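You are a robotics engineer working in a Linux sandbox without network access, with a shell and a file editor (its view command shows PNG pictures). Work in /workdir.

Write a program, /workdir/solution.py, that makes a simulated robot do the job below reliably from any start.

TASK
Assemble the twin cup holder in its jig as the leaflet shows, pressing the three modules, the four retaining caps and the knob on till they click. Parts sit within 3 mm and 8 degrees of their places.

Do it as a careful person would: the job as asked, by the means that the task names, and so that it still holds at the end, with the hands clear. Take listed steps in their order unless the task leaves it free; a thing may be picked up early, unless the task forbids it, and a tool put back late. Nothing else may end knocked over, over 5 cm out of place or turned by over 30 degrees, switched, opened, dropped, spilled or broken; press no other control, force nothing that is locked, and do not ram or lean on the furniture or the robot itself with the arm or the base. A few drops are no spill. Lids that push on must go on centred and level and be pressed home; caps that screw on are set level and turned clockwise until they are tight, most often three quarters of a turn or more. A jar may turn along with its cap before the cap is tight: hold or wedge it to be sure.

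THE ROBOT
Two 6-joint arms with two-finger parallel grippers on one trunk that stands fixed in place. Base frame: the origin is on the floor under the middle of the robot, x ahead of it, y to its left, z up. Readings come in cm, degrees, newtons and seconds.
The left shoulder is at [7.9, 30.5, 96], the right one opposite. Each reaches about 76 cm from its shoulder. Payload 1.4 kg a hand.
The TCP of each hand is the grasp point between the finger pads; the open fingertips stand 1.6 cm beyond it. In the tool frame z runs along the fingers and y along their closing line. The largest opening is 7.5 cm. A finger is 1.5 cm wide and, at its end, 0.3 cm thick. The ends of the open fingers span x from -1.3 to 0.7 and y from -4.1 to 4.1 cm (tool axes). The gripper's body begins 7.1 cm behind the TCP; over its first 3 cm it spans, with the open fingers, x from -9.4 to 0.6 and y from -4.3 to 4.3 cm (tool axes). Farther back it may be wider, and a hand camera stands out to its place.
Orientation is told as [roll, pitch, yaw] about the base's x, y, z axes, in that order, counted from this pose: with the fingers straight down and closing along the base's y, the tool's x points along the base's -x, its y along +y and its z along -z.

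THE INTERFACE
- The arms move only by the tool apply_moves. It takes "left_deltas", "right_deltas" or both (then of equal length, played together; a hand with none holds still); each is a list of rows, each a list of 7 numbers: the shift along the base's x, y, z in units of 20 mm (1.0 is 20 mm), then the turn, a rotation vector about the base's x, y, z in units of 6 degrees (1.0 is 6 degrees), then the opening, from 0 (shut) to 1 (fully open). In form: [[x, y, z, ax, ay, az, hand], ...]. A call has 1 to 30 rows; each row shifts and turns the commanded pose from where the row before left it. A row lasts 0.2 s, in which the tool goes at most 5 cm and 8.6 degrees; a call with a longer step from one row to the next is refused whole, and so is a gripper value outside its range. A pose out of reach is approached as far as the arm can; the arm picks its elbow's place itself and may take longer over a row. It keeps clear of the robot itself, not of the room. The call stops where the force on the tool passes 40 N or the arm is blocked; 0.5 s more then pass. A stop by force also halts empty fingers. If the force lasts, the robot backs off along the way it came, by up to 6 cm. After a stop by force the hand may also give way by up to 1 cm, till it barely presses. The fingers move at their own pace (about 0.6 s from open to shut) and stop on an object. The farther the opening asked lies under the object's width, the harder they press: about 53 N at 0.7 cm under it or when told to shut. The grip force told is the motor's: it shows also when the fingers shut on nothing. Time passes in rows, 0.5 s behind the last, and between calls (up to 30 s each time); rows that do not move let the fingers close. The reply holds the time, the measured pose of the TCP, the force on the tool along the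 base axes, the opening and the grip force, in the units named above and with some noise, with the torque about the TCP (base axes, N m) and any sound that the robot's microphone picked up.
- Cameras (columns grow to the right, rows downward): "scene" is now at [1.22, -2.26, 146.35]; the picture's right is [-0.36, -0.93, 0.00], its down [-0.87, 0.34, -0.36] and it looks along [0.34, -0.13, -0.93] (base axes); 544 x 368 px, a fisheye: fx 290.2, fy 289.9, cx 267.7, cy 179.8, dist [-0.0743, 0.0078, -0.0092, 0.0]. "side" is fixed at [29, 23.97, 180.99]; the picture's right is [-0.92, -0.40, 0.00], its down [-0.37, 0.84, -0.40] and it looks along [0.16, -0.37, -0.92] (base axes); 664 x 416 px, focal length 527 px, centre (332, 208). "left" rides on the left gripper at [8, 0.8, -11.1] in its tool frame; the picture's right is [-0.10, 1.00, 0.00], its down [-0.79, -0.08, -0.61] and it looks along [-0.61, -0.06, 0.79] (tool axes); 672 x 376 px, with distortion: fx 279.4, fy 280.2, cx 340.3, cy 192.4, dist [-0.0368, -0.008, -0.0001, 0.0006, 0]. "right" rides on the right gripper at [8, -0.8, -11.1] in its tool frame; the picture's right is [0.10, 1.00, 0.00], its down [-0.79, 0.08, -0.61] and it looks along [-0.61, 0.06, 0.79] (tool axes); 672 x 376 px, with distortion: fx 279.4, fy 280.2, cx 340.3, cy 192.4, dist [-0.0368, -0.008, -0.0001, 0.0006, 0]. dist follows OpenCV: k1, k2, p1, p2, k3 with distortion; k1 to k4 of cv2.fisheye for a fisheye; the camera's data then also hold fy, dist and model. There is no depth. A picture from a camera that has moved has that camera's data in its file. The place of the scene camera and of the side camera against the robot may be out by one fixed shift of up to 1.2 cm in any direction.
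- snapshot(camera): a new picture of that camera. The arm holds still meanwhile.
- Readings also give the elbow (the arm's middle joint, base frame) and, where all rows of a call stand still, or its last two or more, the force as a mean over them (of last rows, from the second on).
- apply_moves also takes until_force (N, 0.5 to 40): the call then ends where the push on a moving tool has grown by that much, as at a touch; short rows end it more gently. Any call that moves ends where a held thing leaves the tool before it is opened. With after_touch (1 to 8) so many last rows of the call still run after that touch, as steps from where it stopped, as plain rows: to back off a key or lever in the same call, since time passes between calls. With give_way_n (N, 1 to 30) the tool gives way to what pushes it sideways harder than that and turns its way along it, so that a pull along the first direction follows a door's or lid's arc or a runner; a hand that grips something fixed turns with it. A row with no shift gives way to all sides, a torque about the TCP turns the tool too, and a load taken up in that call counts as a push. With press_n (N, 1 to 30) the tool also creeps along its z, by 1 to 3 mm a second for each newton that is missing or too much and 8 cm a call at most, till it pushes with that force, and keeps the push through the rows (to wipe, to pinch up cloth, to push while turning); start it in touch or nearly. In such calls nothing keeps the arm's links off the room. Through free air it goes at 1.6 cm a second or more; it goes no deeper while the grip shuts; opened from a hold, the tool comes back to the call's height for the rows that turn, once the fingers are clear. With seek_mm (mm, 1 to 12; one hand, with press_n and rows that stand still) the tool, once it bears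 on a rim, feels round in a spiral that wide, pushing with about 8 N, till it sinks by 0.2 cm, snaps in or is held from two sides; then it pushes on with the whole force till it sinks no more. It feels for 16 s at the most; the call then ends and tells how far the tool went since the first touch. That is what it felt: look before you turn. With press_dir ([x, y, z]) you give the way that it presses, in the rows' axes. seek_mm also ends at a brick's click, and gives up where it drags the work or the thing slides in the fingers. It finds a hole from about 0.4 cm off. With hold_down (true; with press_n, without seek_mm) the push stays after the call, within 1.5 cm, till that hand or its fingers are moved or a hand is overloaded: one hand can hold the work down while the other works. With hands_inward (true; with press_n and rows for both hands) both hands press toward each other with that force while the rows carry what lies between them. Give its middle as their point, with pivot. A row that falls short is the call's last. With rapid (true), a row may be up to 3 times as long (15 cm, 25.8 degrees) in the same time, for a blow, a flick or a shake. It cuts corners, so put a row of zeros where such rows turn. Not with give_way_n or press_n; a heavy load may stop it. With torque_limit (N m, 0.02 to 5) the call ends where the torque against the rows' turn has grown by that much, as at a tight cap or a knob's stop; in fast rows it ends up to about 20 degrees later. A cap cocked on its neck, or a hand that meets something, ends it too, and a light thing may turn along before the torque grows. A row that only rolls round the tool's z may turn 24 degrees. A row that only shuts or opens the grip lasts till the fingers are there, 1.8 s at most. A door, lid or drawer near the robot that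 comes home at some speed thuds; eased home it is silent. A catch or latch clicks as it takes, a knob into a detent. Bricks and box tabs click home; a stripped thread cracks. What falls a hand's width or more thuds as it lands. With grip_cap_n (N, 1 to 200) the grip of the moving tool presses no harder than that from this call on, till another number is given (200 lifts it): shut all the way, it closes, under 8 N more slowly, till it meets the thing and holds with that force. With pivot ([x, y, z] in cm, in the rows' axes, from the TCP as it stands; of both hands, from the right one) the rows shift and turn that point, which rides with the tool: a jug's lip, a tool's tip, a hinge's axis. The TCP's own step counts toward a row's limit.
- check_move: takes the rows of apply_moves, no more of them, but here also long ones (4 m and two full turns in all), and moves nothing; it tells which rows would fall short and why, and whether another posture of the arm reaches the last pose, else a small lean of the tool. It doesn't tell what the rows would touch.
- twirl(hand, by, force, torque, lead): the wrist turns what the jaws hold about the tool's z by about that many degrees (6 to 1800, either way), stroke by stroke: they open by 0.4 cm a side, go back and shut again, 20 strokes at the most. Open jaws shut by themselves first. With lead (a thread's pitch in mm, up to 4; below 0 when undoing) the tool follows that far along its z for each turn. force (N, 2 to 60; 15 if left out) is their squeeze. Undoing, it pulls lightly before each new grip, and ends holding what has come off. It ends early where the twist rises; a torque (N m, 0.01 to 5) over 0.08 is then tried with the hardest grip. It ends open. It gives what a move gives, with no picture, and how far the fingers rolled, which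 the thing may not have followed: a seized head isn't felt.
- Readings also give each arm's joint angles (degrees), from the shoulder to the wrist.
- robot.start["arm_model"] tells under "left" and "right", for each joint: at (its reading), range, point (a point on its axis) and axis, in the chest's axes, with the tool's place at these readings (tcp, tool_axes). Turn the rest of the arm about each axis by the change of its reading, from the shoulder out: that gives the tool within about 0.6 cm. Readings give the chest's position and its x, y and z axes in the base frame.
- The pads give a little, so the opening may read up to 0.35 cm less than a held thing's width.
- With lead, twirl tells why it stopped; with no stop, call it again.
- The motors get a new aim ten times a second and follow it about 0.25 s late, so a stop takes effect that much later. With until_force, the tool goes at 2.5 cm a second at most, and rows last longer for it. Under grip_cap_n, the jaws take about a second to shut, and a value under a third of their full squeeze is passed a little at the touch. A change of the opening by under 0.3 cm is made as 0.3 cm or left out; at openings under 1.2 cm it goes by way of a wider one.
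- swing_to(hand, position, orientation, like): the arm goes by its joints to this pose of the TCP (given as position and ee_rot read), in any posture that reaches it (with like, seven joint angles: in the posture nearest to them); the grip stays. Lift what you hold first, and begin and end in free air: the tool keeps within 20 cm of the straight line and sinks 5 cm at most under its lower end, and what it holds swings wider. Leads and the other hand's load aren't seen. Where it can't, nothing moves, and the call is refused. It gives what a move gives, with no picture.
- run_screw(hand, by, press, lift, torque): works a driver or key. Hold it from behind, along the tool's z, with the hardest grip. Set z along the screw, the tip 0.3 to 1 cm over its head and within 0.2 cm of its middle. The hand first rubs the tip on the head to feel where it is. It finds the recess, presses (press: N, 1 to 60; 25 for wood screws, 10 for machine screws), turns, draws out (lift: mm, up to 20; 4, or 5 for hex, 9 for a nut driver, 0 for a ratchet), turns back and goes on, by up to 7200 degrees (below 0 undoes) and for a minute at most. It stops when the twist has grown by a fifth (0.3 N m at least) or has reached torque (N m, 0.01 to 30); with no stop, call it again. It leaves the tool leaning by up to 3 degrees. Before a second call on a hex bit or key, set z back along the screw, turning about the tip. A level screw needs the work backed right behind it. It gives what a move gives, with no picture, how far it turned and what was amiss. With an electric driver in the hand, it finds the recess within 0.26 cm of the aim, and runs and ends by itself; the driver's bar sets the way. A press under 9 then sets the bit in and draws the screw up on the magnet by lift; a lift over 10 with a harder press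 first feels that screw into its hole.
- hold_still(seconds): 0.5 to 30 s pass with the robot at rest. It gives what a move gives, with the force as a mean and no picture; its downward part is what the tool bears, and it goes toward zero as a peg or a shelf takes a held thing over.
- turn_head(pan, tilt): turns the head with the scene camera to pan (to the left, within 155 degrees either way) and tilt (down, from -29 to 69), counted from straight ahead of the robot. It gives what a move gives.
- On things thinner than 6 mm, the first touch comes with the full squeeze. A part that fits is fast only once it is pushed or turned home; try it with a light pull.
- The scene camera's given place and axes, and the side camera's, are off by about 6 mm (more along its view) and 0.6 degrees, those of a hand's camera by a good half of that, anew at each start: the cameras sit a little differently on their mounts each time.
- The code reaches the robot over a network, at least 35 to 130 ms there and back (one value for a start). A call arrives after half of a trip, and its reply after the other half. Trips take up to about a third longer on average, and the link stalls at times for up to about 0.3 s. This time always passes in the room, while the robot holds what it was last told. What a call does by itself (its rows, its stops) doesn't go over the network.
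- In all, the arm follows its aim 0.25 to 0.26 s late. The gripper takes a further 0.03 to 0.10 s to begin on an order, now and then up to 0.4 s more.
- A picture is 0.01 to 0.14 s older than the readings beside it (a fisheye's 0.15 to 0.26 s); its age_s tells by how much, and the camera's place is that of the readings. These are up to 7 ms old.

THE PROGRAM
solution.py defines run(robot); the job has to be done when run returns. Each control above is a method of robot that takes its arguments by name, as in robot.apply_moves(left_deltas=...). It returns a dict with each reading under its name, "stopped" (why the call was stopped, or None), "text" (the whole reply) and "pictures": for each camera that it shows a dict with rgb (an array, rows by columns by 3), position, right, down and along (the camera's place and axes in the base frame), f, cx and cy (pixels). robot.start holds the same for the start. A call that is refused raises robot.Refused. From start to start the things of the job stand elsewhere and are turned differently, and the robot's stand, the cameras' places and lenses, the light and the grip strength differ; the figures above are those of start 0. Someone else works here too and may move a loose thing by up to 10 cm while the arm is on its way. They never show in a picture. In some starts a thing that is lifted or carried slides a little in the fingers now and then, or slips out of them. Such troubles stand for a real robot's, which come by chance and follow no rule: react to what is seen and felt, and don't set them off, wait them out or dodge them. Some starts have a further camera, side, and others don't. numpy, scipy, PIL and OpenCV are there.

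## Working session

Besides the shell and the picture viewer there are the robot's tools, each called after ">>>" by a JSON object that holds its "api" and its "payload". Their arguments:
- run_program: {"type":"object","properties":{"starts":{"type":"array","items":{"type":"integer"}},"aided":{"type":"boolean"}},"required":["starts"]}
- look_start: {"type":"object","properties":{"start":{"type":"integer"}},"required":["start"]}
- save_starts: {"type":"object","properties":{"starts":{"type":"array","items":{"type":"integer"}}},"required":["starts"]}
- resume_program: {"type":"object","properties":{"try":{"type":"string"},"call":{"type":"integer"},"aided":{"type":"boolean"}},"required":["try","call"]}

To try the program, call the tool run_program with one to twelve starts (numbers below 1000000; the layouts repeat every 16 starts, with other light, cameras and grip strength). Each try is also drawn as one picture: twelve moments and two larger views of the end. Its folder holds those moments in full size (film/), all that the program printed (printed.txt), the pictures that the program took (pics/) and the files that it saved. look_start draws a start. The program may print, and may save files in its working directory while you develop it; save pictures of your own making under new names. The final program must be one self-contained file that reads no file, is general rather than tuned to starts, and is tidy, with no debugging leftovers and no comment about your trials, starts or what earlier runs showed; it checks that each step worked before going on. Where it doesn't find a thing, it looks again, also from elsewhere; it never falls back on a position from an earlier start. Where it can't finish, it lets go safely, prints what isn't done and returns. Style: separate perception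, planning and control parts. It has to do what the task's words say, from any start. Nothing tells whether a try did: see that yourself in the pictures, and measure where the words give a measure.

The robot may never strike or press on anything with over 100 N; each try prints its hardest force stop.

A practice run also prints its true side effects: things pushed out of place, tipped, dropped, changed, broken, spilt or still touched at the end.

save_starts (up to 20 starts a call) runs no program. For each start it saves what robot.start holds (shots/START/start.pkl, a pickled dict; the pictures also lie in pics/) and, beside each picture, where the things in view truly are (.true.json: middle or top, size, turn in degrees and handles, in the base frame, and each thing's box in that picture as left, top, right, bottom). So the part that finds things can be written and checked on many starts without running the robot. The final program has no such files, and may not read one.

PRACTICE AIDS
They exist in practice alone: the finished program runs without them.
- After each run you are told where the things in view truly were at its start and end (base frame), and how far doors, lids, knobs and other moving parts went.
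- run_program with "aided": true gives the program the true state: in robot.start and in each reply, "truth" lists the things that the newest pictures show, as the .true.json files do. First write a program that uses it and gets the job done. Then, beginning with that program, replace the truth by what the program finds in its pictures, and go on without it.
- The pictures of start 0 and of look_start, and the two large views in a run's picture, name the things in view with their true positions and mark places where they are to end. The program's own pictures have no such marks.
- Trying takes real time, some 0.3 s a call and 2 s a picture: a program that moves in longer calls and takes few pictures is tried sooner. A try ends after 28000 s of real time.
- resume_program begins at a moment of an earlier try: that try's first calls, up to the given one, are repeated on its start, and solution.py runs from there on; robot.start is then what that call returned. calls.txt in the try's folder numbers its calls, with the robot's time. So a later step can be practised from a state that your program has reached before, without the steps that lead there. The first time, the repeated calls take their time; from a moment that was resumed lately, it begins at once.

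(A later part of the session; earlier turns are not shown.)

```bash
cd /workdir && ls -la dev dev/src && wc -l dev/src/*.py
```

```text
dev:
total 98776
drwxr-xr-x 4 agent agent      4096 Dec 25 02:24 .
drwxr-xr-x 7 agent agent      4096 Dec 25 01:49 ..
drwxr-xr-x 2 agent agent      4096 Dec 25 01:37 __pycache__
-rw-r--r-- 1 agent agent       324 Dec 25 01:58 build.py
-rw-r--r-- 1 agent agent      1896 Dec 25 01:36 ctl0.py
-rw-r--r-- 1 agent agent 100972591 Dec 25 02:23 d008.pkl
-rw-r--r-- 1 agent agent      4868 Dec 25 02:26 dv.py
-rw-r--r-- 1 agent agent      2334 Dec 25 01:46 em.py
-rw-r--r-- 1 agent agent      3757 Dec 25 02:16 exp_data.py
-rw-r--r-- 1 agent agent      1847 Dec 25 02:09 fing.pkl
-rw-r--r-- 1 agent agent      3441 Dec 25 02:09 fing.py
-rw-r--r-- 1 agent agent      4760 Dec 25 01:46 hb.pkl
-rw-r--r-- 1 agent agent      5378 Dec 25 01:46 hb.py
-rw-r--r-- 1 agent agent      2186 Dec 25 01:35 kin0.py
-rw-r--r-- 1 agent agent     22317 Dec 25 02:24 lay.pkl
-rw-r--r-- 1 agent agent     56893 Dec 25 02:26 lib.py
-rw-r--r-- 1 agent agent      1022 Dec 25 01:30 mosaic.py
-rw-r--r-- 1 agent agent       881 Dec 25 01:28 rec.py
-rw-r--r-- 1 agent agent       438 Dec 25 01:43 shots.py
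drwxr-xr-x 2 agent agent      4096 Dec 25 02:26 src
-rw-r--r-- 1 agent agent      1175 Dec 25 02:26 t.py
-rw-r--r-- 1 agent agent      1040 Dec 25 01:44 vis0.py

dev/src:
total 84
drwxr-xr-x 2 agent agent 4096 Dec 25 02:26 .
drwxr-xr-x 4 agent agent 4096 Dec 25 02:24 ..
-rw-r--r-- 1 agent agent 3033 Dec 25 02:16 10_geometry.py
-rw-r--r-- 1 agent agent 8604 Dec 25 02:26 20_shapes.py
-rw-r--r-- 1 agent agent 5552 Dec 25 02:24 25_robot.py
-rw-r--r-- 1 agent agent 6928 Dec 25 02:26 30_parts.py
-rw-r--r-- 1 agent agent 8908 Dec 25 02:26 40_edges.py
-rw-r--r-- 1 agent agent 5661 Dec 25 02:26 45_search.py
-rw-r--r-- 1 agent agent 9657 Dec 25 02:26 47_finding.py
-rw-r--r-- 1 agent agent 3742 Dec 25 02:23 50_calibration.py
-rw-r--r-- 1 agent agent 4808 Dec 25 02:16 70_arm.py
  100 dev/src/10_geometry.py
  173 dev/src/20_shapes.py
  109 dev/src/25_robot.py
  141 dev/src/30_parts.py
  176 dev/src/40_edges.py
   99 dev/src/45_search.py
  173 dev/src/47_finding.py
   68 dev/src/50_calibration.py
   97 dev/src/70_arm.py
 1136 total
```

```bash
cd /workdir/dev && cat src/10_geometry.py src/20_shapes.py src/25_robot.py
```

```text
"""Assembles the twin cup holder in its jig, in the order of the leaflet.

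The file has five parts: geometry and models, perception, planning, control, and the job itself.
Lengths are in cm and angles in degrees unless a name says otherwise; poses are 4 x 4 matrices.
"""
import itertools
from dataclasses import dataclass, field

import cv2
import numpy as np
from scipy.spatial.transform import Rotation

# ======================================================================================
# Geometry
# ======================================================================================

DEG = np.pi / 180
X_AXIS, Y_AXIS, Z_AXIS = np.eye(3)
TABLE_Z = 74.0
norm = np.linalg.norm


def pose(rotation=None, position=(0, 0, 0)):
    """Pose (or stack of poses) from rotation and position."""
    rotation = np.eye(3) if rotation is None else np.asarray(rotation)
    position = np.asarray(position, float)
    out = np.zeros(np.broadcast_shapes(rotation.shape[:-2], position.shape[:-1]) + (4, 4))
    out[..., :3, :3], out[..., :3, 3], out[..., 3, 3] = rotation, position, 1
    return out


def shift(x=0.0, y=0.0, z=0.0):
    return pose(None, (x, y, z))


def inverse(m):
    back = np.swapaxes(m[..., :3, :3], -1, -2)
    return pose(back, -(back @ m[..., :3, 3:])[..., 0])


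def carry(m, points):
    """Points moved by a pose, or by each pose of a stack."""
    points = np.asarray(points, float)
    if points.ndim == 1:
        return m[..., :3, :3] @ points + m[..., :3, 3]
    offset = m[:3, 3] if m.ndim == 2 else m[..., None, :3, 3]
    return points @ np.swapaxes(m[..., :3, :3], -1, -2) + offset


def rot(axis, angle):
    """Rotation (or stack of rotations) about the coordinate axis with that index."""
    angle = np.asarray(angle, float) * DEG
    i, j = (axis + 1) % 3, (axis + 2) % 3
    out = np.zeros(angle.shape + (3, 3))
    out[..., axis, axis] = 1
    out[..., i, i] = out[..., j, j] = np.cos(angle)
    out[..., j, i] = np.sin(angle)
    out[..., i, j] = -out[..., j, i]
    return out


def turn(vector):
    return Rotation.from_rotvec(np.asarray(vector, float) * DEG).as_matrix()


def turn_of(rotation):
    return Rotation.from_matrix(rotation).as_rotvec() / DEG


def nudge(m, step):
    """Pose shifted by step[:3] and turned about its origin by step[3:], in the outer axes."""
    return pose(turn(step[3:]) @ m[:3, :3], m[:3, 3] + step[:3])


def gap(a, b):
    """The step that nudges pose b onto pose a."""
    turned = turn_of(a[..., :3, :3] @ np.swapaxes(b[..., :3, :3], -1, -2))
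    return np.concatenate([a[..., :3, 3] - b[..., :3, 3], turned], -1)


def lever(arm):
    """Matrix that gives a body's step at a point from its step at another point, arm before it."""
    out = np.eye(6)
    out[:3, 3:] = np.cross(np.eye(3), arm).T * DEG
    return out


def lifted(m, height):
    return shift(z=height) @ m


def unit(v):
    v = np.asarray(v, float)
    return v / np.maximum(norm(v, axis=-1, keepdims=True), 1e-12)


def heading(m):
    return np.arctan2(m[1, 0], m[0, 0]) / DEG


# ======================================================================================
# Models: shapes
# ======================================================================================

def rectangle(x0, x1, y0, y1):
    return np.array([(x0, y0), (x1, y0), (x1, y1), (x0, y1)], float)


def arc(radius, start, end, centre=(0, 0), step=7.5):
    angles = np.linspace(start, end, int(np.ceil(abs(end - start) / step)) + 1) * DEG
    return np.c_[np.cos(angles), np.sin(angles)] * radius + centre


def circle(radius, centre=(0, 0), step=7.5):
    return arc(radius, 0, 360, centre, step)[:-1]


def rounded(half_x, half_y, radius):
    corners = [(1, 1), (-1, 1), (-1, -1), (1, -1)]
    return np.vstack([arc(radius, 90 * k, 90 * k + 90, (u * (half_x - radius), v * (half_y - radius)), 15)
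                      for k, (u, v) in enumerate(corners)])


class Prism:
    """An outline with holes (all counter-clockwise), drawn out along z from low to high.

    Its lower rim may be bevelled. The frame places it in the shape that it belongs to.
    """

    def __init__(self, outline, low, high, colour, holes=(), frame=None, bevel=0.0, spacing=0.2):
        self.loops = [np.asarray(outline, float)] + [np.asarray(h, float)[::-1] for h in holes]
        self.low, self.high, self.colour, self.bevel, self.spacing = low, high, colour, bevel, spacing
        self.frame = np.eye(4) if frame is None else frame
        self.corner = self.loops[0].min(0) - 1.0
        size = self.loops[0].max(0) + 1.0 - self.corner
        self.cell = max(size.max() / 900, 0.015)
        solid = np.zeros((size[::-1] / self.cell).astype(int) + 1, np.uint8)
        cv2.fillPoly(solid, [np.int32((loop - self.corner) / self.cell * 16) for loop in self.loops], 1, shift=4)
        outside, inside = (cv2.distanceTransform(m, cv2.DIST_L2, 5) for m in (1 - solid, solid))
        self.field = (outside - inside + solid) * self.cell

    def _flat_distance(self, places):
        cells = (places - self.corner) / self.cell
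        inner = np.clip(cells, 0, np.array(self.field.shape[::-1]) - 1)
        index = (inner + 0.5).astype(int)
        return self.field[index[..., 1], index[..., 0]] + norm(cells - inner, axis=-1) * self.cell

    def distance(self, points):
        """Signed distance of points (in the shape's frame) from the prism."""
        local = (points - self.frame[:3, 3]) @ self.frame[:3, :3]
        flat, below = self._flat_distance(local[..., :2]), self.low - local[..., 2]
        found = np.maximum(flat, np.maximum(below, local[..., 2] - self.high))
        return np.maximum(found, (flat + below + self.bevel) * 0.707) if self.bevel else found

    def _rim(self):
        """Points along the outline and the holes, with the direction and the outward normal there."""
        for loop in self.loops:
            sides = np.roll(loop, -1, 0) - loop
            ends = np.cumsum(norm(sides, axis=1))
            places = np.arange(self.spacing / 2, ends[-1], self.spacing)
            for place, k in zip(places, np.searchsorted(ends, places)):
                along = unit(np.r_[sides[k], 0])
                yield np.r_[loop[k] + sides[k], 0] - along * (ends[k] - place), along, np.cross(along, Z_AXIS)

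    def _heights(self):
        low = self.low + self.bevel
        count = max(1, round((self.high - low) / self.spacing))
        return low + (np.arange(count) + 0.5) / count * (self.high - low)

    def _placed(self, rows, vectors):
        rows = np.array(rows, float)
        rows[:, :3 * vectors] = (rows[:, :3 * vectors].reshape(-1, 3) @ self.frame[:3, :3].T).reshape(len(rows), -1)
        rows[:, :3] += self.frame[:3, 3]
        return rows

    def edges(self):
        """Rows of point, tangent, the normals of the two faces that meet there, and 1 if the edge is round."""
        rows = []
        for point, along, out in self._rim():
            under = unit(out - Z_AXIS) if self.bevel else -Z_AXIS
            rows.append(np.r_[point + self.high * Z_AXIS, along, out, Z_AXIS, 0])
            rows.append(np.r_[point + (self.low + self.bevel) * Z_AXIS, along, out, under, 0])
            if self.bevel:
                rows.append(np.r_[point + self.low * Z_AXIS - self.bevel * out, along, under, -Z_AXIS, 0])
        for loop in self.loops:
            outs = np.cross(unit(np.c_[np.roll(loop, -1, 0) - loop, np.zeros(len(loop))]), Z_AXIS)
            for k, point in enumerate(loop):
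                smooth = outs[k] @ outs[k - 1] > 0.8
                rows += [np.r_[point, z, Z_AXIS, outs[k], outs[k - 1], smooth] for z in self._heights()]
        return self._placed(rows, 4)

    def skin(self):
        """Rows of point and normal, spread over the faces."""
        rows = [np.r_[point + z * Z_AXIS, out] for point, _, out in self._rim() for z in self._heights()]
        low, high = self.loops[0].min(0), self.loops[0].max(0)
        lines = [np.linspace(a, b, 2 * max(1, round((b - a) / self.spacing)) + 1)[1::2] for a, b in zip(low, high)]
        grid = np.stack(np.meshgrid(*lines), -1).reshape(-1, 2)
        rows += [[*place, z, 0, 0, up] for place in grid[self._flat_distance(grid) < -0.05]
                 for z, up in ((self.high, 1), (self.low, -1))]
        return self._placed(rows, 2)

    def vertices(self):
        return carry(self.frame, np.vstack([np.c_[self.loops[0], np.full(len(self.loops[0]), z)]
                                            for z in (self.low, self.high)]))


class Shape:
    """A rigid body made of prisms, with the edges and the coloured skin that a camera can see of it."""

    def __init__(self, *prisms):
        self.prisms = prisms
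        self.vertices = np.vstack([p.vertices() for p in prisms])
        self.centre = (self.vertices.min(0) + self.vertices.max(0)) / 2
        self.radius = norm(self.vertices - self.centre, axis=1).max()
        self._sample()

    def _sample(self):
        prisms = self.prisms
        rows = np.vstack([p.edges() for p in prisms])
        # Edges that lie within the body or in a flat part of its skin don't show.
        first, second = rows[:, 6:9], rows[:, 9:12]
        probes = [rows[:, :3] + 0.06 * unit(v) for v in (first + second, first - second, second - first)]
        buried = np.array([self.distance(p) < 0 for p in probes])
        sharp = (first * second).sum(1) < 0.5
        rows = rows[~buried[0] & ((buried[1] == buried[2]) | ~sharp)]
        self.points, self.tangents = rows[:, :3], rows[:, 3:6]
        self.normals, self.round = rows[:, 6:12].reshape(-1, 2, 3), rows[:, 12] > 0
        skins = [p.skin() for p in prisms]
        rows, colours = np.vstack(skins), np.repeat([p.colour for p in prisms], [len(s) for s in skins])
        outer = self.distance(rows[:, :3] + 0.04 * rows[:, 3:]) > 0.02
        self.skin, self.skin_normals, self.colours = rows[outer, :3], rows[outer, 3:], colours[outer]

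    def distance(self, points):
        return np.min([p.distance(points) for p in self.prisms], axis=0)

    def hides(self, points, eye):
        """Which of the points the body hides from the eye (all in the shape's frame)."""
        rays = unit(eye - points)
        middle = ((self.centre - points) * rays).sum(1)
        chord = self.radius ** 2 - (norm(self.centre - points, axis=1) ** 2 - middle ** 2)
        near = np.flatnonzero((chord > 0) & (middle > -self.radius))
        hidden = np.zeros(len(points), bool)
        travelled = np.maximum(middle[near] - np.sqrt(chord[near]), 0.08)
        end = middle[near] + np.sqrt(chord[near])
        for _ in range(40):
            if not len(near):
                break
            free = self.distance(points[near] + rays[near] * travelled[:, None])
            hidden[near] = free < -0.02
            travelled = travelled + np.maximum(free, 0.06)
            going = ~hidden[near] & (travelled < end)
            near, travelled, end = near[going], travelled[going], end[going]
        return hidden

    def seen_edges(self, eye):
        """Indices of the edge points that show from the eye."""
        facing = (self.normals * unit(eye - self.points)[:, None]).sum(2) > 0
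        index = np.flatnonzero(np.where(self.round, facing[:, 0] != facing[:, 1], facing.any(1)))
        return index[~self.hides(self.points[index], eye)]


class Stencil(Shape):
    """A body that is matched in pictures by the upper rims of its first prism alone."""

    def _sample(self):
        rows = self.prisms[0].edges()
        rows = rows[rows[:, 11] > 0.9]
        self.points, self.tangents = rows[:, :3], rows[:, 3:6]

    def seen_edges(self, eye):
        return np.arange(len(self.points))


# ======================================================================================
# Models: the robot
# ======================================================================================
# Joints are counted alike for both arms: azimuth, shoulder, elbow, wrist pitch, wrist side, roll.

HANDS = ("left", "right")
SIDE = {"left": 1, "right": -1}
BASE = {hand: np.array([6.0, 30.0 * side, 96.0]) for hand, side in SIDE.items()}
SHOULDER_OUT, UPPER_ARM, FOREARM, WRIST, HAND, TCP_OUT = 2.0, 26.4, 25.22, 7.4, 16.64, 4.39
ELBOW_STRAIGHT = 13.79
JOINT_LOW = np.array([-148, -88, ELBOW_STRAIGHT, -88, -88, -118.0])
JOINT_HIGH = np.array([148, 118, 175, 88, 88, 118.0])
STIFFNESS = np.array([80, 80, 80, 10, 10, 10.0]) * DEG      # N m per degree
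FINGERS_DOWN = np.diag([-1.0, 1.0, -1.0])
MAX_OPENING = 7.5
TIP = np.array([0.08, 0.0, 1.6])                            # middle of the fingertips, in the tool frame


def links(hand, q):
    """Shoulder, elbow, pitch joint and wrist centre, the frame of the wrist link, and the tool's pose."""
    azimuth, shoulder, elbow, pitch, side, roll = np.moveaxis(np.asarray(q, float), -1, 0)
    plane = rot(2, azimuth)
    p1 = BASE[hand] + plane[..., 0] * SHOULDER_OUT
    p2 = p1 + (plane @ rot(1, shoulder))[..., 2] * UPPER_ARM
    p3 = p2 + (plane @ rot(1, shoulder + elbow - ELBOW_STRAIGHT))[..., 2] * FOREARM
    wrist = plane @ rot(1, shoulder + elbow + pitch - 180)
    p4 = p3 - wrist[..., 2] * WRIST
    palm = wrist @ rot(0, side) @ rot(2, roll)
    return (p1, p2, p3, p4), wrist, pose(palm @ FINGERS_DOWN, p4 + palm @ np.array([-TCP_OUT, 0, -HAND]))


def forward(hand, q):
    return links(hand, q)[2]


def backward(hand, tool):
    """Joint angles for a tool pose or a stack of them; NaN where it is out of reach."""
    palm = tool[..., :3, :3] @ FINGERS_DOWN
    centre = tool[..., :3, 3] - palm @ np.array([-TCP_OUT, 0, -HAND]) - BASE[hand]
    azimuth = np.arctan2(centre[..., 1], centre[..., 0]) / DEG
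    rest = rot(2, -azimuth) @ palm
    side = np.arcsin(np.clip(-rest[..., 1, 2], -1, 1))
    lean = np.arctan2(rest[..., 0, 2], rest[..., 2, 2])
    roll = np.arctan2(rest[..., 1, 0], rest[..., 1, 1])
    out = np.hypot(centre[..., 0], centre[..., 1]) - SHOULDER_OUT + WRIST * np.sin(lean)
    up = centre[..., 2] + WRIST * np.cos(lean)
    with np.errstate(invalid="ignore"):
        bend = np.arccos((out ** 2 + up ** 2 - UPPER_ARM ** 2 - FOREARM ** 2) / (2 * UPPER_ARM * FOREARM))
    shoulder = np.arctan2(out, up) - np.arctan2(FOREARM * np.sin(bend), UPPER_ARM + FOREARM * np.cos(bend))
    elbow = bend + ELBOW_STRAIGHT * DEG
    return np.stack([azimuth * DEG, shoulder, elbow, lean + np.pi - shoulder - elbow, side, roll], -1) / DEG


def joint_axes(hand, q):
    """A point on each joint's axis and its direction, the wrist link's frame, and the tool's pose."""
    (p1, p2, p3, p4), wrist, tool = links(hand, q)
    across = wrist[..., 1]
    axes = np.stack([Z_AXIS + 0 * across, across, across, across, wrist[..., 0], -tool[..., :3, 2]], -2)
    return np.stack([BASE[hand] + 0 * p1, p1, p2, p3, p4, p4], -2), axes, wrist, tool


def torques_for(hand, q, force, point):
    """Joint torques (N m) with which the arm puts that force on a point."""
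    points, axes, _, _ = joint_axes(hand, q)
    return (np.cross(point - points, force) * axes).sum(-1) / 100


def weight_torques(hand, q):
    """Rough torques (N m) of the arm's own weight about its joints."""
    points, axes, wrist, tool = joint_axes(hand, q)
    p1, p2, p3, p4 = (points[..., k, :] for k in range(1, 5))
    masses = ((1.47, (p1 + p2) / 2), (0.98, (p2 + p3) / 2), (0.47, p3 - 5.5 * wrist[..., 2]), (0.4, p4),
              (0.6, carry(tool, [-3.4, 0, -8.6])))
    total = np.zeros(np.shape(q))
    for last, (mass, centre) in enumerate(masses, 2):
        moment = np.cross(centre[..., None, :] - points, -9.81 * mass * Z_AXIS)
        total[..., :last] += (moment * axes).sum(-1)[..., :last] / 100
    return total


def camera_mount(hand):
    """Nominal pose of the hand's camera in the tool frame."""
    angles = [90 + 7.08 * SIDE[hand], -37.56, 4.32 * SIDE[hand]]
    return pose(Rotation.from_euler("zyx", angles, degrees=True).as_matrix(), (8.0, 0.8 * SIDE[hand], -11.1))


def attitude(yaw, lean=0.0, sideways=0.0):
    """Tool axes with the fingers down, turned by yaw and leaning away from the hand's camera."""
    return rot(2, yaw) @ rot(1, -np.asarray(lean, float)) @ rot(0, sideways) @ FINGERS_DOWN


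# Outlines of one finger in the tool frame, with the jaws shut: the outer edge of the face toward
# the camera, and the far edge of the gripping face.
FINGER_FRONT = np.array([(0.62, y, z) for y, z in ((0.31, 1.2), (0.49, 0.2), (0.65, -0.8), (0.96, -1.8),
                                                   (1.4, -2.8), (1.81, -3.8), (2.23, -4.8), (2.54, -5.8))])
FINGER_BACK = np.array([(-0.71, 0, 1.19), (-1.24, 0, 0.59), (-1.75, 0, 0.01), (-2.65, 0.07, -0.93),
                        (-3.41, 0.12, -1.78), (-4.05, 0.16, -2.49)])
FINGER_POINT = np.vstack([FINGER_FRONT[:3], FINGER_BACK[:4], [(x, y, 1.6) for x in (0.6, -0.5) for y in (0, 0.27)],
                          [(0.6, 0, -0.7)]])
FINGER_ROOT = np.vstack([FINGER_FRONT[2:], FINGER_BACK[3:],
                         [(0.6, 0, -0.7), (-5.6, 0.2, -3.0), (-5.6, 1.5, -7.0), (0.6, 0.2, -7.0), (0.6, 2.6, -6.7)]])


def on_both_fingers(points, opening):
    """The points of one shut finger, on either finger at that opening."""
    opened = points + (0, opening / 2, 0)
    return np.stack([opened, opened * (1, -1, 1)])
```

```bash
cd /workdir/dev && cat src/30_parts.py src/40_edges.py
```

```text
# ======================================================================================
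# Models: the cup holder
# ======================================================================================
# The housing's frame lies in the middle of its top face: x to the right, y to the back, z up.
# A part's frame lies in the middle of its underside, as it stands when fitted.

HOUSING_TOP = TABLE_Z + 6.7
WELL_X, WELL_RADIUS, WELL_DEPTH, POCKET_DEPTH = 5.7, 3.7, 5.0, 2.05
POSTS = [(x, y) for y in (4.4, -4.4) for x in (-10.0, 10.0)]
POCKET_ANGLES = {-1: (90, 180, 270), 1: (0, 90, 270)}
UPRIGHT_PROFILE = pose(rot(0, 90))      # lets a prism's outline stand in the x-z plane


def well_outline(side):
    half = [(3.673, 0.447), (4.055, 0.447), (4.055, 0.933), (5.445, 0.933)]
    pocket = np.array([(x, -y) for x, y in half] + half[::-1])
    pieces = []
    for angle in (0, 90, 180, 270):
        flat = rot(2, angle)[:2, :2]
        pieces.append(pocket @ flat.T if angle in POCKET_ANGLES[side] else flat[:, :1].T * WELL_RADIUS)
        pieces.append(arc(WELL_RADIUS, angle + 12, angle + 78))
    return np.vstack(pieces) + (side * WELL_X, 0)


def housing_shape():
    outline = rounded(11.6, 5.9, 1.2)
    holes = [well_outline(-1), well_outline(1), rectangle(-0.735, 0.735, -1.035, 1.035),
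             rectangle(-0.93, 0.93, 3.07, 4.93), rectangle(-1.24, 1.24, -5.04, -2.96)]
    wells = [circle(WELL_RADIUS, (x, 0)) for x in (-WELL_X, WELL_X)]
    floor = TABLE_Z - HOUSING_TOP
    prisms = [Prism(outline, -POCKET_DEPTH, 0, "grey", holes, spacing=0.25),
              Prism(outline, -WELL_DEPTH, -POCKET_DEPTH, "grey", wells),
              Prism(outline, floor, -WELL_DEPTH, "grey"),
              Prism(rectangle(-13.6, 13.6, -7.9, 7.9), floor, floor + 1.0, "grey")]
    for place in POSTS:
        prisms += [Prism(circle(0.68, place), 0, 0.8, "grey"), Prism(circle(0.3, place), 0.8, 2.5, "grey")]
    for x, angle in itertools.product((-WELL_X, WELL_X), (45, 135, 225, 315)):
        prisms.append(Prism(rectangle(4.42, 4.67, -0.35, 0.35), 0, 0.4, "grey", frame=pose(rot(2, angle), (x, 0, 0))))
    return Stencil(*prisms)


def mat_shape():
    half_moon = arc(2.4, -77.5, 77.5)
    return Shape(Prism(circle(3.55), 0, 0.9, "blue", [half_moon, -half_moon]))


def finger_shape():
    body = [(-0.65, 0), (0.65, 0), (0.65, 2.05), (0.15, 2.05), (0.15, 2.86), (-0.65, 2.86)]
    return Shape(Prism(body, -0.9, 0.9, "orange", frame=UPRIGHT_PROFILE),
                 Prism(circle(0.92, (0.75, 1.03), 30), -0.39, 0.39, "dark", frame=UPRIGHT_PROFILE))


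def dimmer_shape():
    return Shape(Prism(rectangle(-0.9, 0.9, -0.9, 0.9), 0, 2.86, "green", bevel=0.1),
                 Prism(circle(0.25), 2.86, 4.6, "plain"))


def lamp_shape():
    return Shape(Prism(rectangle(-0.7, 0.7, -1.0, 1.0), 0, 2.86, "yellow", bevel=0.1),
                 Prism(rectangle(-0.75, 0.75, -0.25, 0.25), 2.2, 2.65, "plain"))


def charger_shape():
    return Shape(Prism(rectangle(-1.2, 1.2, -1.0, 1.0), 0, 4.0, "dark", bevel=0.1),
                 Prism(rectangle(-0.7, 0.7, -0.5, 0.5), 4.0, 4.05, "blue"))


def ring_shape():
    return Shape(Prism(circle(4.35), 0, 0.8, "plain", [circle(3.7)]))


def bezel_shape():
    holes = [circle(3.75, (x, 0)) for x in (-WELL_X, WELL_X)] + [circle(0.45, place) for place in POSTS]
    holes += [circle(0.45, (0, 4)), rectangle(-1.35, 1.35, -5.15, -2.85)]
    return Shape(Prism(rounded(11.6, 5.9, 1.2), 0, 0.8, "dark", holes, spacing=0.25))


def cap_shape():
    return Shape(Prism(circle(0.8), 0, 1.2, "plain", spacing=0.15))


def knob_shape():
    return Shape(Prism(circle(1.05), 0, 1.5, "plain", spacing=0.15))


@dataclass(eq=False)
class Kind:
    """A kind of part: its shape, its places in the housing, how it can lie and where it can be gripped."""
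    name: str
    shape: Shape
    places: list
    folds: int          # its symmetry about z; 0 if it is round
    downs: list         # the directions in its frame that point down when it lies stably, upright first
    grips: list         # (closing direction, width, points between the pads), one for each class of like faces
    clicks: bool = False

    def __post_init__(self):
        self.colour, self.height = self.shape.prisms[0].colour, self.shape.vertices[:, 2].max()
        self.symmetries = pose(rot(2, np.arange(0, 360, 360 / (self.folds or 24))))
        self.rests = []
        for down in self.downs:
            axis = np.cross(down, -Z_AXIS)
            lying = turn(90 * axis if axis.any() else 180 * X_AXIS * (down[2] > 0))
            middle = lying @ self.shape.centre
            self.rests.append(pose(lying, (-middle[0], -middle[1], TABLE_Z - (self.shape.vertices @ lying[2]).min())))

    def lying(self, rest, yaw, place):
        """Its pose on the table in one of its rests, with its middle over a place."""
        return pose(rot(2, yaw), (place[0], place[1], 0)) @ self.rests[rest]


def kinds_of_parts():
    """The kinds of parts by name, in the order of the leaflet."""
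    x, y, z = np.eye(3)
    pockets = [pose(rot(2, angle), (side * WELL_X, 0, -POCKET_DEPTH)) @ pose(rot(2, 180), (4.75, 0, 0))
               for side, angles in POCKET_ANGLES.items() for angle in angles]
    webs = [(rot(2, angle) @ x, 2.15, [(WELL_X, 0, 0.55) + rot(2, angle) @ x * 4.825]) for angle in (-90, 0, 90)]
    kinds = [
        Kind("mat", mat_shape(), [shift(s * WELL_X, 0, -WELL_DEPTH) for s in (-1, 1)], 2, [-z],
             [(x, 1.04, [(0, 0, 0.6)])] + [(rot(2, a) @ x, 1.15, [rot(2, a) @ (2.97, 0, 0.6)]) for a in (-45, 0, 45)]),
        Kind("grip finger", finger_shape(), pockets, 1, [-z, -x, y, -y, z],
             [(y, 1.8, [(-0.15, 0, 2.3), (0, 0, 1.7), (0, 0, 1.0)]), (x, 0.8, [(-0.25, 0, 2.65)])]),
        Kind("dimmer", dimmer_shape(), [shift(0, 4, -POCKET_DEPTH)], 4, [-z, x],
             [(x, 1.8, [(0, 0, 2.4), (0, 0, 1.8), (0, 0, 1.0)])], True),
        Kind("lamp", lamp_shape(), [shift(0, 0, -POCKET_DEPTH)], 2, [-z, x, y, z],
             [(axis, width, [(0, 0, 2.4), (0, 0, 1.7), (0, 0, 0.9)]) for axis, width in ((x, 1.4), (y, 2.0))], True),
        Kind("charger", charger_shape(), [shift(0, -4, -POCKET_DEPTH)], 2, [-z, y, x, z],
             [(axis, width, [(0, 0, 3.1), (0, 0, 2.2), (0, 0, 1.0)]) for axis, width in ((x, 2.4), (y, 2.0))], True),
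        Kind("ring", ring_shape(), [shift(s * WELL_X) for s in (-1, 1)], 0, [-z], [(x, 0.65, [(4.025, 0, 0.6)])]),
        Kind("bezel", bezel_shape(), [shift(z=0.8)], 1, [-z],
             [(x, 3.9, [(0, 0, 0.55)])] + webs + [(a * (-1, 1, 1), w, [p[0] * (-1, 1, 1)]) for a, w, p in webs]),
        Kind("cap", cap_shape(), [shift(*place, 1.6) for place in POSTS], 0, [-z, z, x],
             [(x, 1.6, [(0, 0, 0.8)])], True),
        Kind("knob", knob_shape(), [shift(0, 4, 1.7)], 0, [-z, z, x], [(x, 2.1, [(0, 0, 0.9)])], True)]
    return {kind.name: kind for kind in kinds}


HOUSING = housing_shape()
KINDS = kinds_of_parts()


# ======================================================================================
# Perception: pictures and edge fitting
# ======================================================================================

class Picture:
    """One camera picture with its lens model and the camera's pose in the base frame."""

    def __init__(self, data, where=None):
        self.rgb = np.ascontiguousarray(data["rgb"])
        self.size = np.array(self.rgb.shape[1::-1])
        self.focal = np.array([data["f"], data.get("fy", data["f"])])
        self.middle = np.array([data["cx"], data["cy"]])
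        self.lens, self.dist = data.get("model"), data.get("dist")
        told = pose(np.array([data["right"], data["down"], data["along"]]).T, data["position"])
        self.pose = told if where is None else where
        self.tone = self.rgb.astype(np.float32)
        self.covered = np.zeros(self.rgb.shape[:2], np.uint8)

    def _distort(self, flat):
        x, y = flat[..., 0], flat[..., 1]
        r2 = x * x + y * y
        if self.lens == "fisheye":
            r = np.sqrt(r2) + 1e-9
            t = np.arctan(r)
            return flat * (t * (1 + sum(k * t ** (2 * i + 2) for i, k in enumerate(self.dist))) / r)[..., None]
        if self.lens == "radial":
            k1, k2, p1, p2, k3 = self.dist
            q = np.minimum(r2, 3.5)
            scale = 1 + q * (k1 + q * (k2 + q * k3))
            return np.stack([x * scale + 2 * p1 * x * y + p2 * (r2 + 2 * x * x),
                             y * scale + p1 * (r2 + 2 * y * y) + 2 * p2 * x * y], -1)
        return flat

    def project(self, points):
        local = (points - self.pose[:3, 3]) @ self.pose[:3, :3]
        return self._distort(local[..., :2] / np.maximum(local[..., 2:], 1e-2)) * self.focal + self.middle

    def rays(self, pixels):
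        """Directions in the base frame along which the pixels look."""
        wanted = (np.asarray(pixels, float) - self.middle) / self.focal
        flat = wanted.copy()
        for _ in range(30):
            flat += wanted - self._distort(flat)
        return unit(np.concatenate([flat, np.ones_like(flat[..., :1])], -1) @ self.pose[:3, :3].T)

    def at_height(self, pixels, height):
        rays, eye = self.rays(pixels), self.pose[:3, 3]
        return eye + rays * (height - eye[2]) / np.minimum(rays[..., 2:], -1e-3)

    def shows(self, pixels, border=3):
        """Which pixels lie in the picture and off the robot's own hand."""
        inside = ((pixels > border) & (pixels < self.size - 1 - border)).all(-1)
        index = np.clip(pixels + 0.5, 0, self.size - 1).astype(int)
        return inside & (self.covered[index[..., 1], index[..., 0]] == 0)

    def sample(self, image, pixels, method=cv2.INTER_LINEAR):
        grid = pixels.astype(np.float32).reshape(len(pixels), -1, 2)
        values = cv2.remap(image, grid[..., 0], grid[..., 1], method, borderMode=cv2.BORDER_REPLICATE)
        return values.reshape(pixels.shape[:-1] + image.shape[2:])

    def normals(self, points, tangents):
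        """Pixels of edge points, and the unit normals of the edges in the picture."""
        pixels = self.project(points)
        along = unit(self.project(points + 0.01 * tangents) - pixels)
        return pixels, along[..., ::-1] * (1, -1)

    def slopes(self, points, normals):
        """Pixels that each point moves along its normal for each cm along the base axes."""
        pixels = self.project(points)
        return np.stack([((self.project(points + 0.01 * axis) - pixels) * normals).sum(1) / 0.01
                         for axis in np.eye(3)], 1)

    def cover_hand(self, tool, opening):
        """Marks the pixels that the camera's own gripper hides."""
        body = np.array(list(itertools.product((0.8, -9.0), (-4.5, 4.5), (-6.7, -10.0))))
        for corners in (*on_both_fingers(FINGER_POINT, opening), *on_both_fingers(FINGER_ROOT, opening), body):
            outline = cv2.convexHull(np.int32(np.clip(self.project(carry(tool, corners)), -2000, 2000)))
            cv2.fillConvexPoly(self.covered, outline, 1)
        self.covered = cv2.dilate(self.covered, np.ones((5, 5), np.uint8))

    def shadow_of(self, bodies):
        """The pixels that the (shape, pose) pairs fill, holes and all."""
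        filled = np.zeros_like(self.covered)
        for shape, where in bodies:
            for prism in shape.prisms:
                corners = carry(where, prism.vertices())
                ahead = corners[(corners - self.pose[:3, 3]) @ self.pose[:3, 2] > 1]
                if len(ahead):
                    cv2.fillConvexPoly(filled, cv2.convexHull(np.int32(np.clip(self.project(ahead), -2000, 2000))), 1)
        return filled > 0

    def edge_strength(self, pixels, normals, reach):
        """Offsets along the normals, how fast tone and colour change there, and the brightness there."""
        offsets = np.arange(-reach - 1, reach + 1.01, 0.5)
        line = pixels[:, None] + offsets[:, None] * normals[:, None]
        along = (normals[:, ::-1] * (1, -1))[:, None]
        profile = sum(self.sample(self.tone, line + k * along, cv2.INTER_CUBIC) for k in (-1, 0, 1)) / 3
        slope = (profile[:, 4:] - profile[:, :-4]) / 2
        grey = slope.mean(2)
        change = np.sqrt(grey ** 2 + 2 * ((slope - grey[..., None]) ** 2).mean(2))
        return offsets[2:-2], change, profile[:, 2:-2].mean(2) + 25

    def find_edges(self, pixels, normals, reach):
        """For each point the offset of the likeliest edge along its normal, and that edge's strength."""
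        offsets, change, level = self.edge_strength(pixels, normals, reach)
        peaks = np.zeros_like(change)
        inner = change[:, 1:-1]
        peaks[:, 1:-1] = inner / level[:, 1:-1] * ((inner > change[:, :-2]) & (inner >= change[:, 2:]))
        best = (np.sqrt(peaks) * np.exp(-(offsets / reach) ** 2)).argmax(1).clip(1, len(offsets) - 2)
        row = np.arange(len(pixels))
        before, peak, after = (change[row, best + k] for k in (-1, 0, 1))
        fine = 0.25 * (before - after) / np.minimum(before - 2 * peak + after, -1e-9)
        return offsets[best] + np.clip(fine, -0.5, 0.5), peaks[row, best]


@dataclass
class Fit:
    pose: np.ndarray
    support: float = 0.0        # share of the edges in view that the picture bears out
    count: int = 0              # edge points in view
    information: np.ndarray = None


EDGE_FLOOR = 0.018


def edges_in_view(picture, shape, where, others=()):
    """Indices of the shape's edge points that neither it nor the other (shape, pose) pairs hide."""
    eye = picture.pose[:3, 3]
    index = shape.seen_edges(carry(inverse(where), eye))
    index = index[picture.shows(picture.project(carry(where, shape.points[index])))]
    for other, there in others:
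        into = inverse(there)
        index = index[~other.hides(carry(into @ where, shape.points[index]), carry(into, eye))]
    return index


def spread(shifts, turns, axes=None):
    """Information matrix of a pose known to these deviations, along the given axes."""
    root = np.diag(1 / np.r_[np.broadcast_to(shifts, 3), np.broadcast_to(turns, 3)])
    if axes is not None:
        root = root @ np.kron(np.eye(2), axes.T)
    return root.T @ root


def robust_step(slopes, offsets, trust, reach, prior, strayed):
    """The step that best explains the offsets that agree with each other, and its information matrix."""
    step = np.zeros(6)
    for width in (1.0, 0.5, 0.3, 0.2, 0.2):
        weights = trust / (1 + ((offsets - slopes @ step) / (width * reach)) ** 2)
        information = slopes.T @ (slopes * weights[:, None])
        step = np.linalg.solve(information + prior, slopes.T @ (weights * offsets) - prior @ strayed)
    return step, information


def fit_edges(picture, shape, start, prior, others=(), reaches=(6, 4, 3, 2, 2), expected=None):
    """Pose at which the shape's edges best match the picture; prior holds it to the expected pose."""
    expected = start if expected is None else expected
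    now, index = start, ()
    for count, reach in enumerate(reaches):
        if count in (0, 2):
            index = edges_in_view(picture, shape, now, others)
        if len(index) < 8:
            return Fit(start)
        points = carry(now, shape.points[index])
        pixels, normals = picture.normals(points, shape.tangents[index] @ now[:3, :3].T)
        offsets, strength = picture.find_edges(pixels, normals, reach)
        by_point = picture.slopes(points, normals)
        slopes = np.c_[by_point, np.cross(points - now[:3, 3], by_point) * DEG]
        trust = np.clip(strength / EDGE_FLOOR - 0.6, 0, 2) / 2 / (0.5 + 0.1 * reach) ** 2
        step, information = robust_step(slopes, offsets, trust, reach, prior, gap(now, expected))
        now = nudge(now, step)
    borne_out = (np.abs(offsets - slopes @ step) < 0.7) & (strength > EDGE_FLOOR)
    return Fit(now, borne_out.mean(), len(index), information)
```

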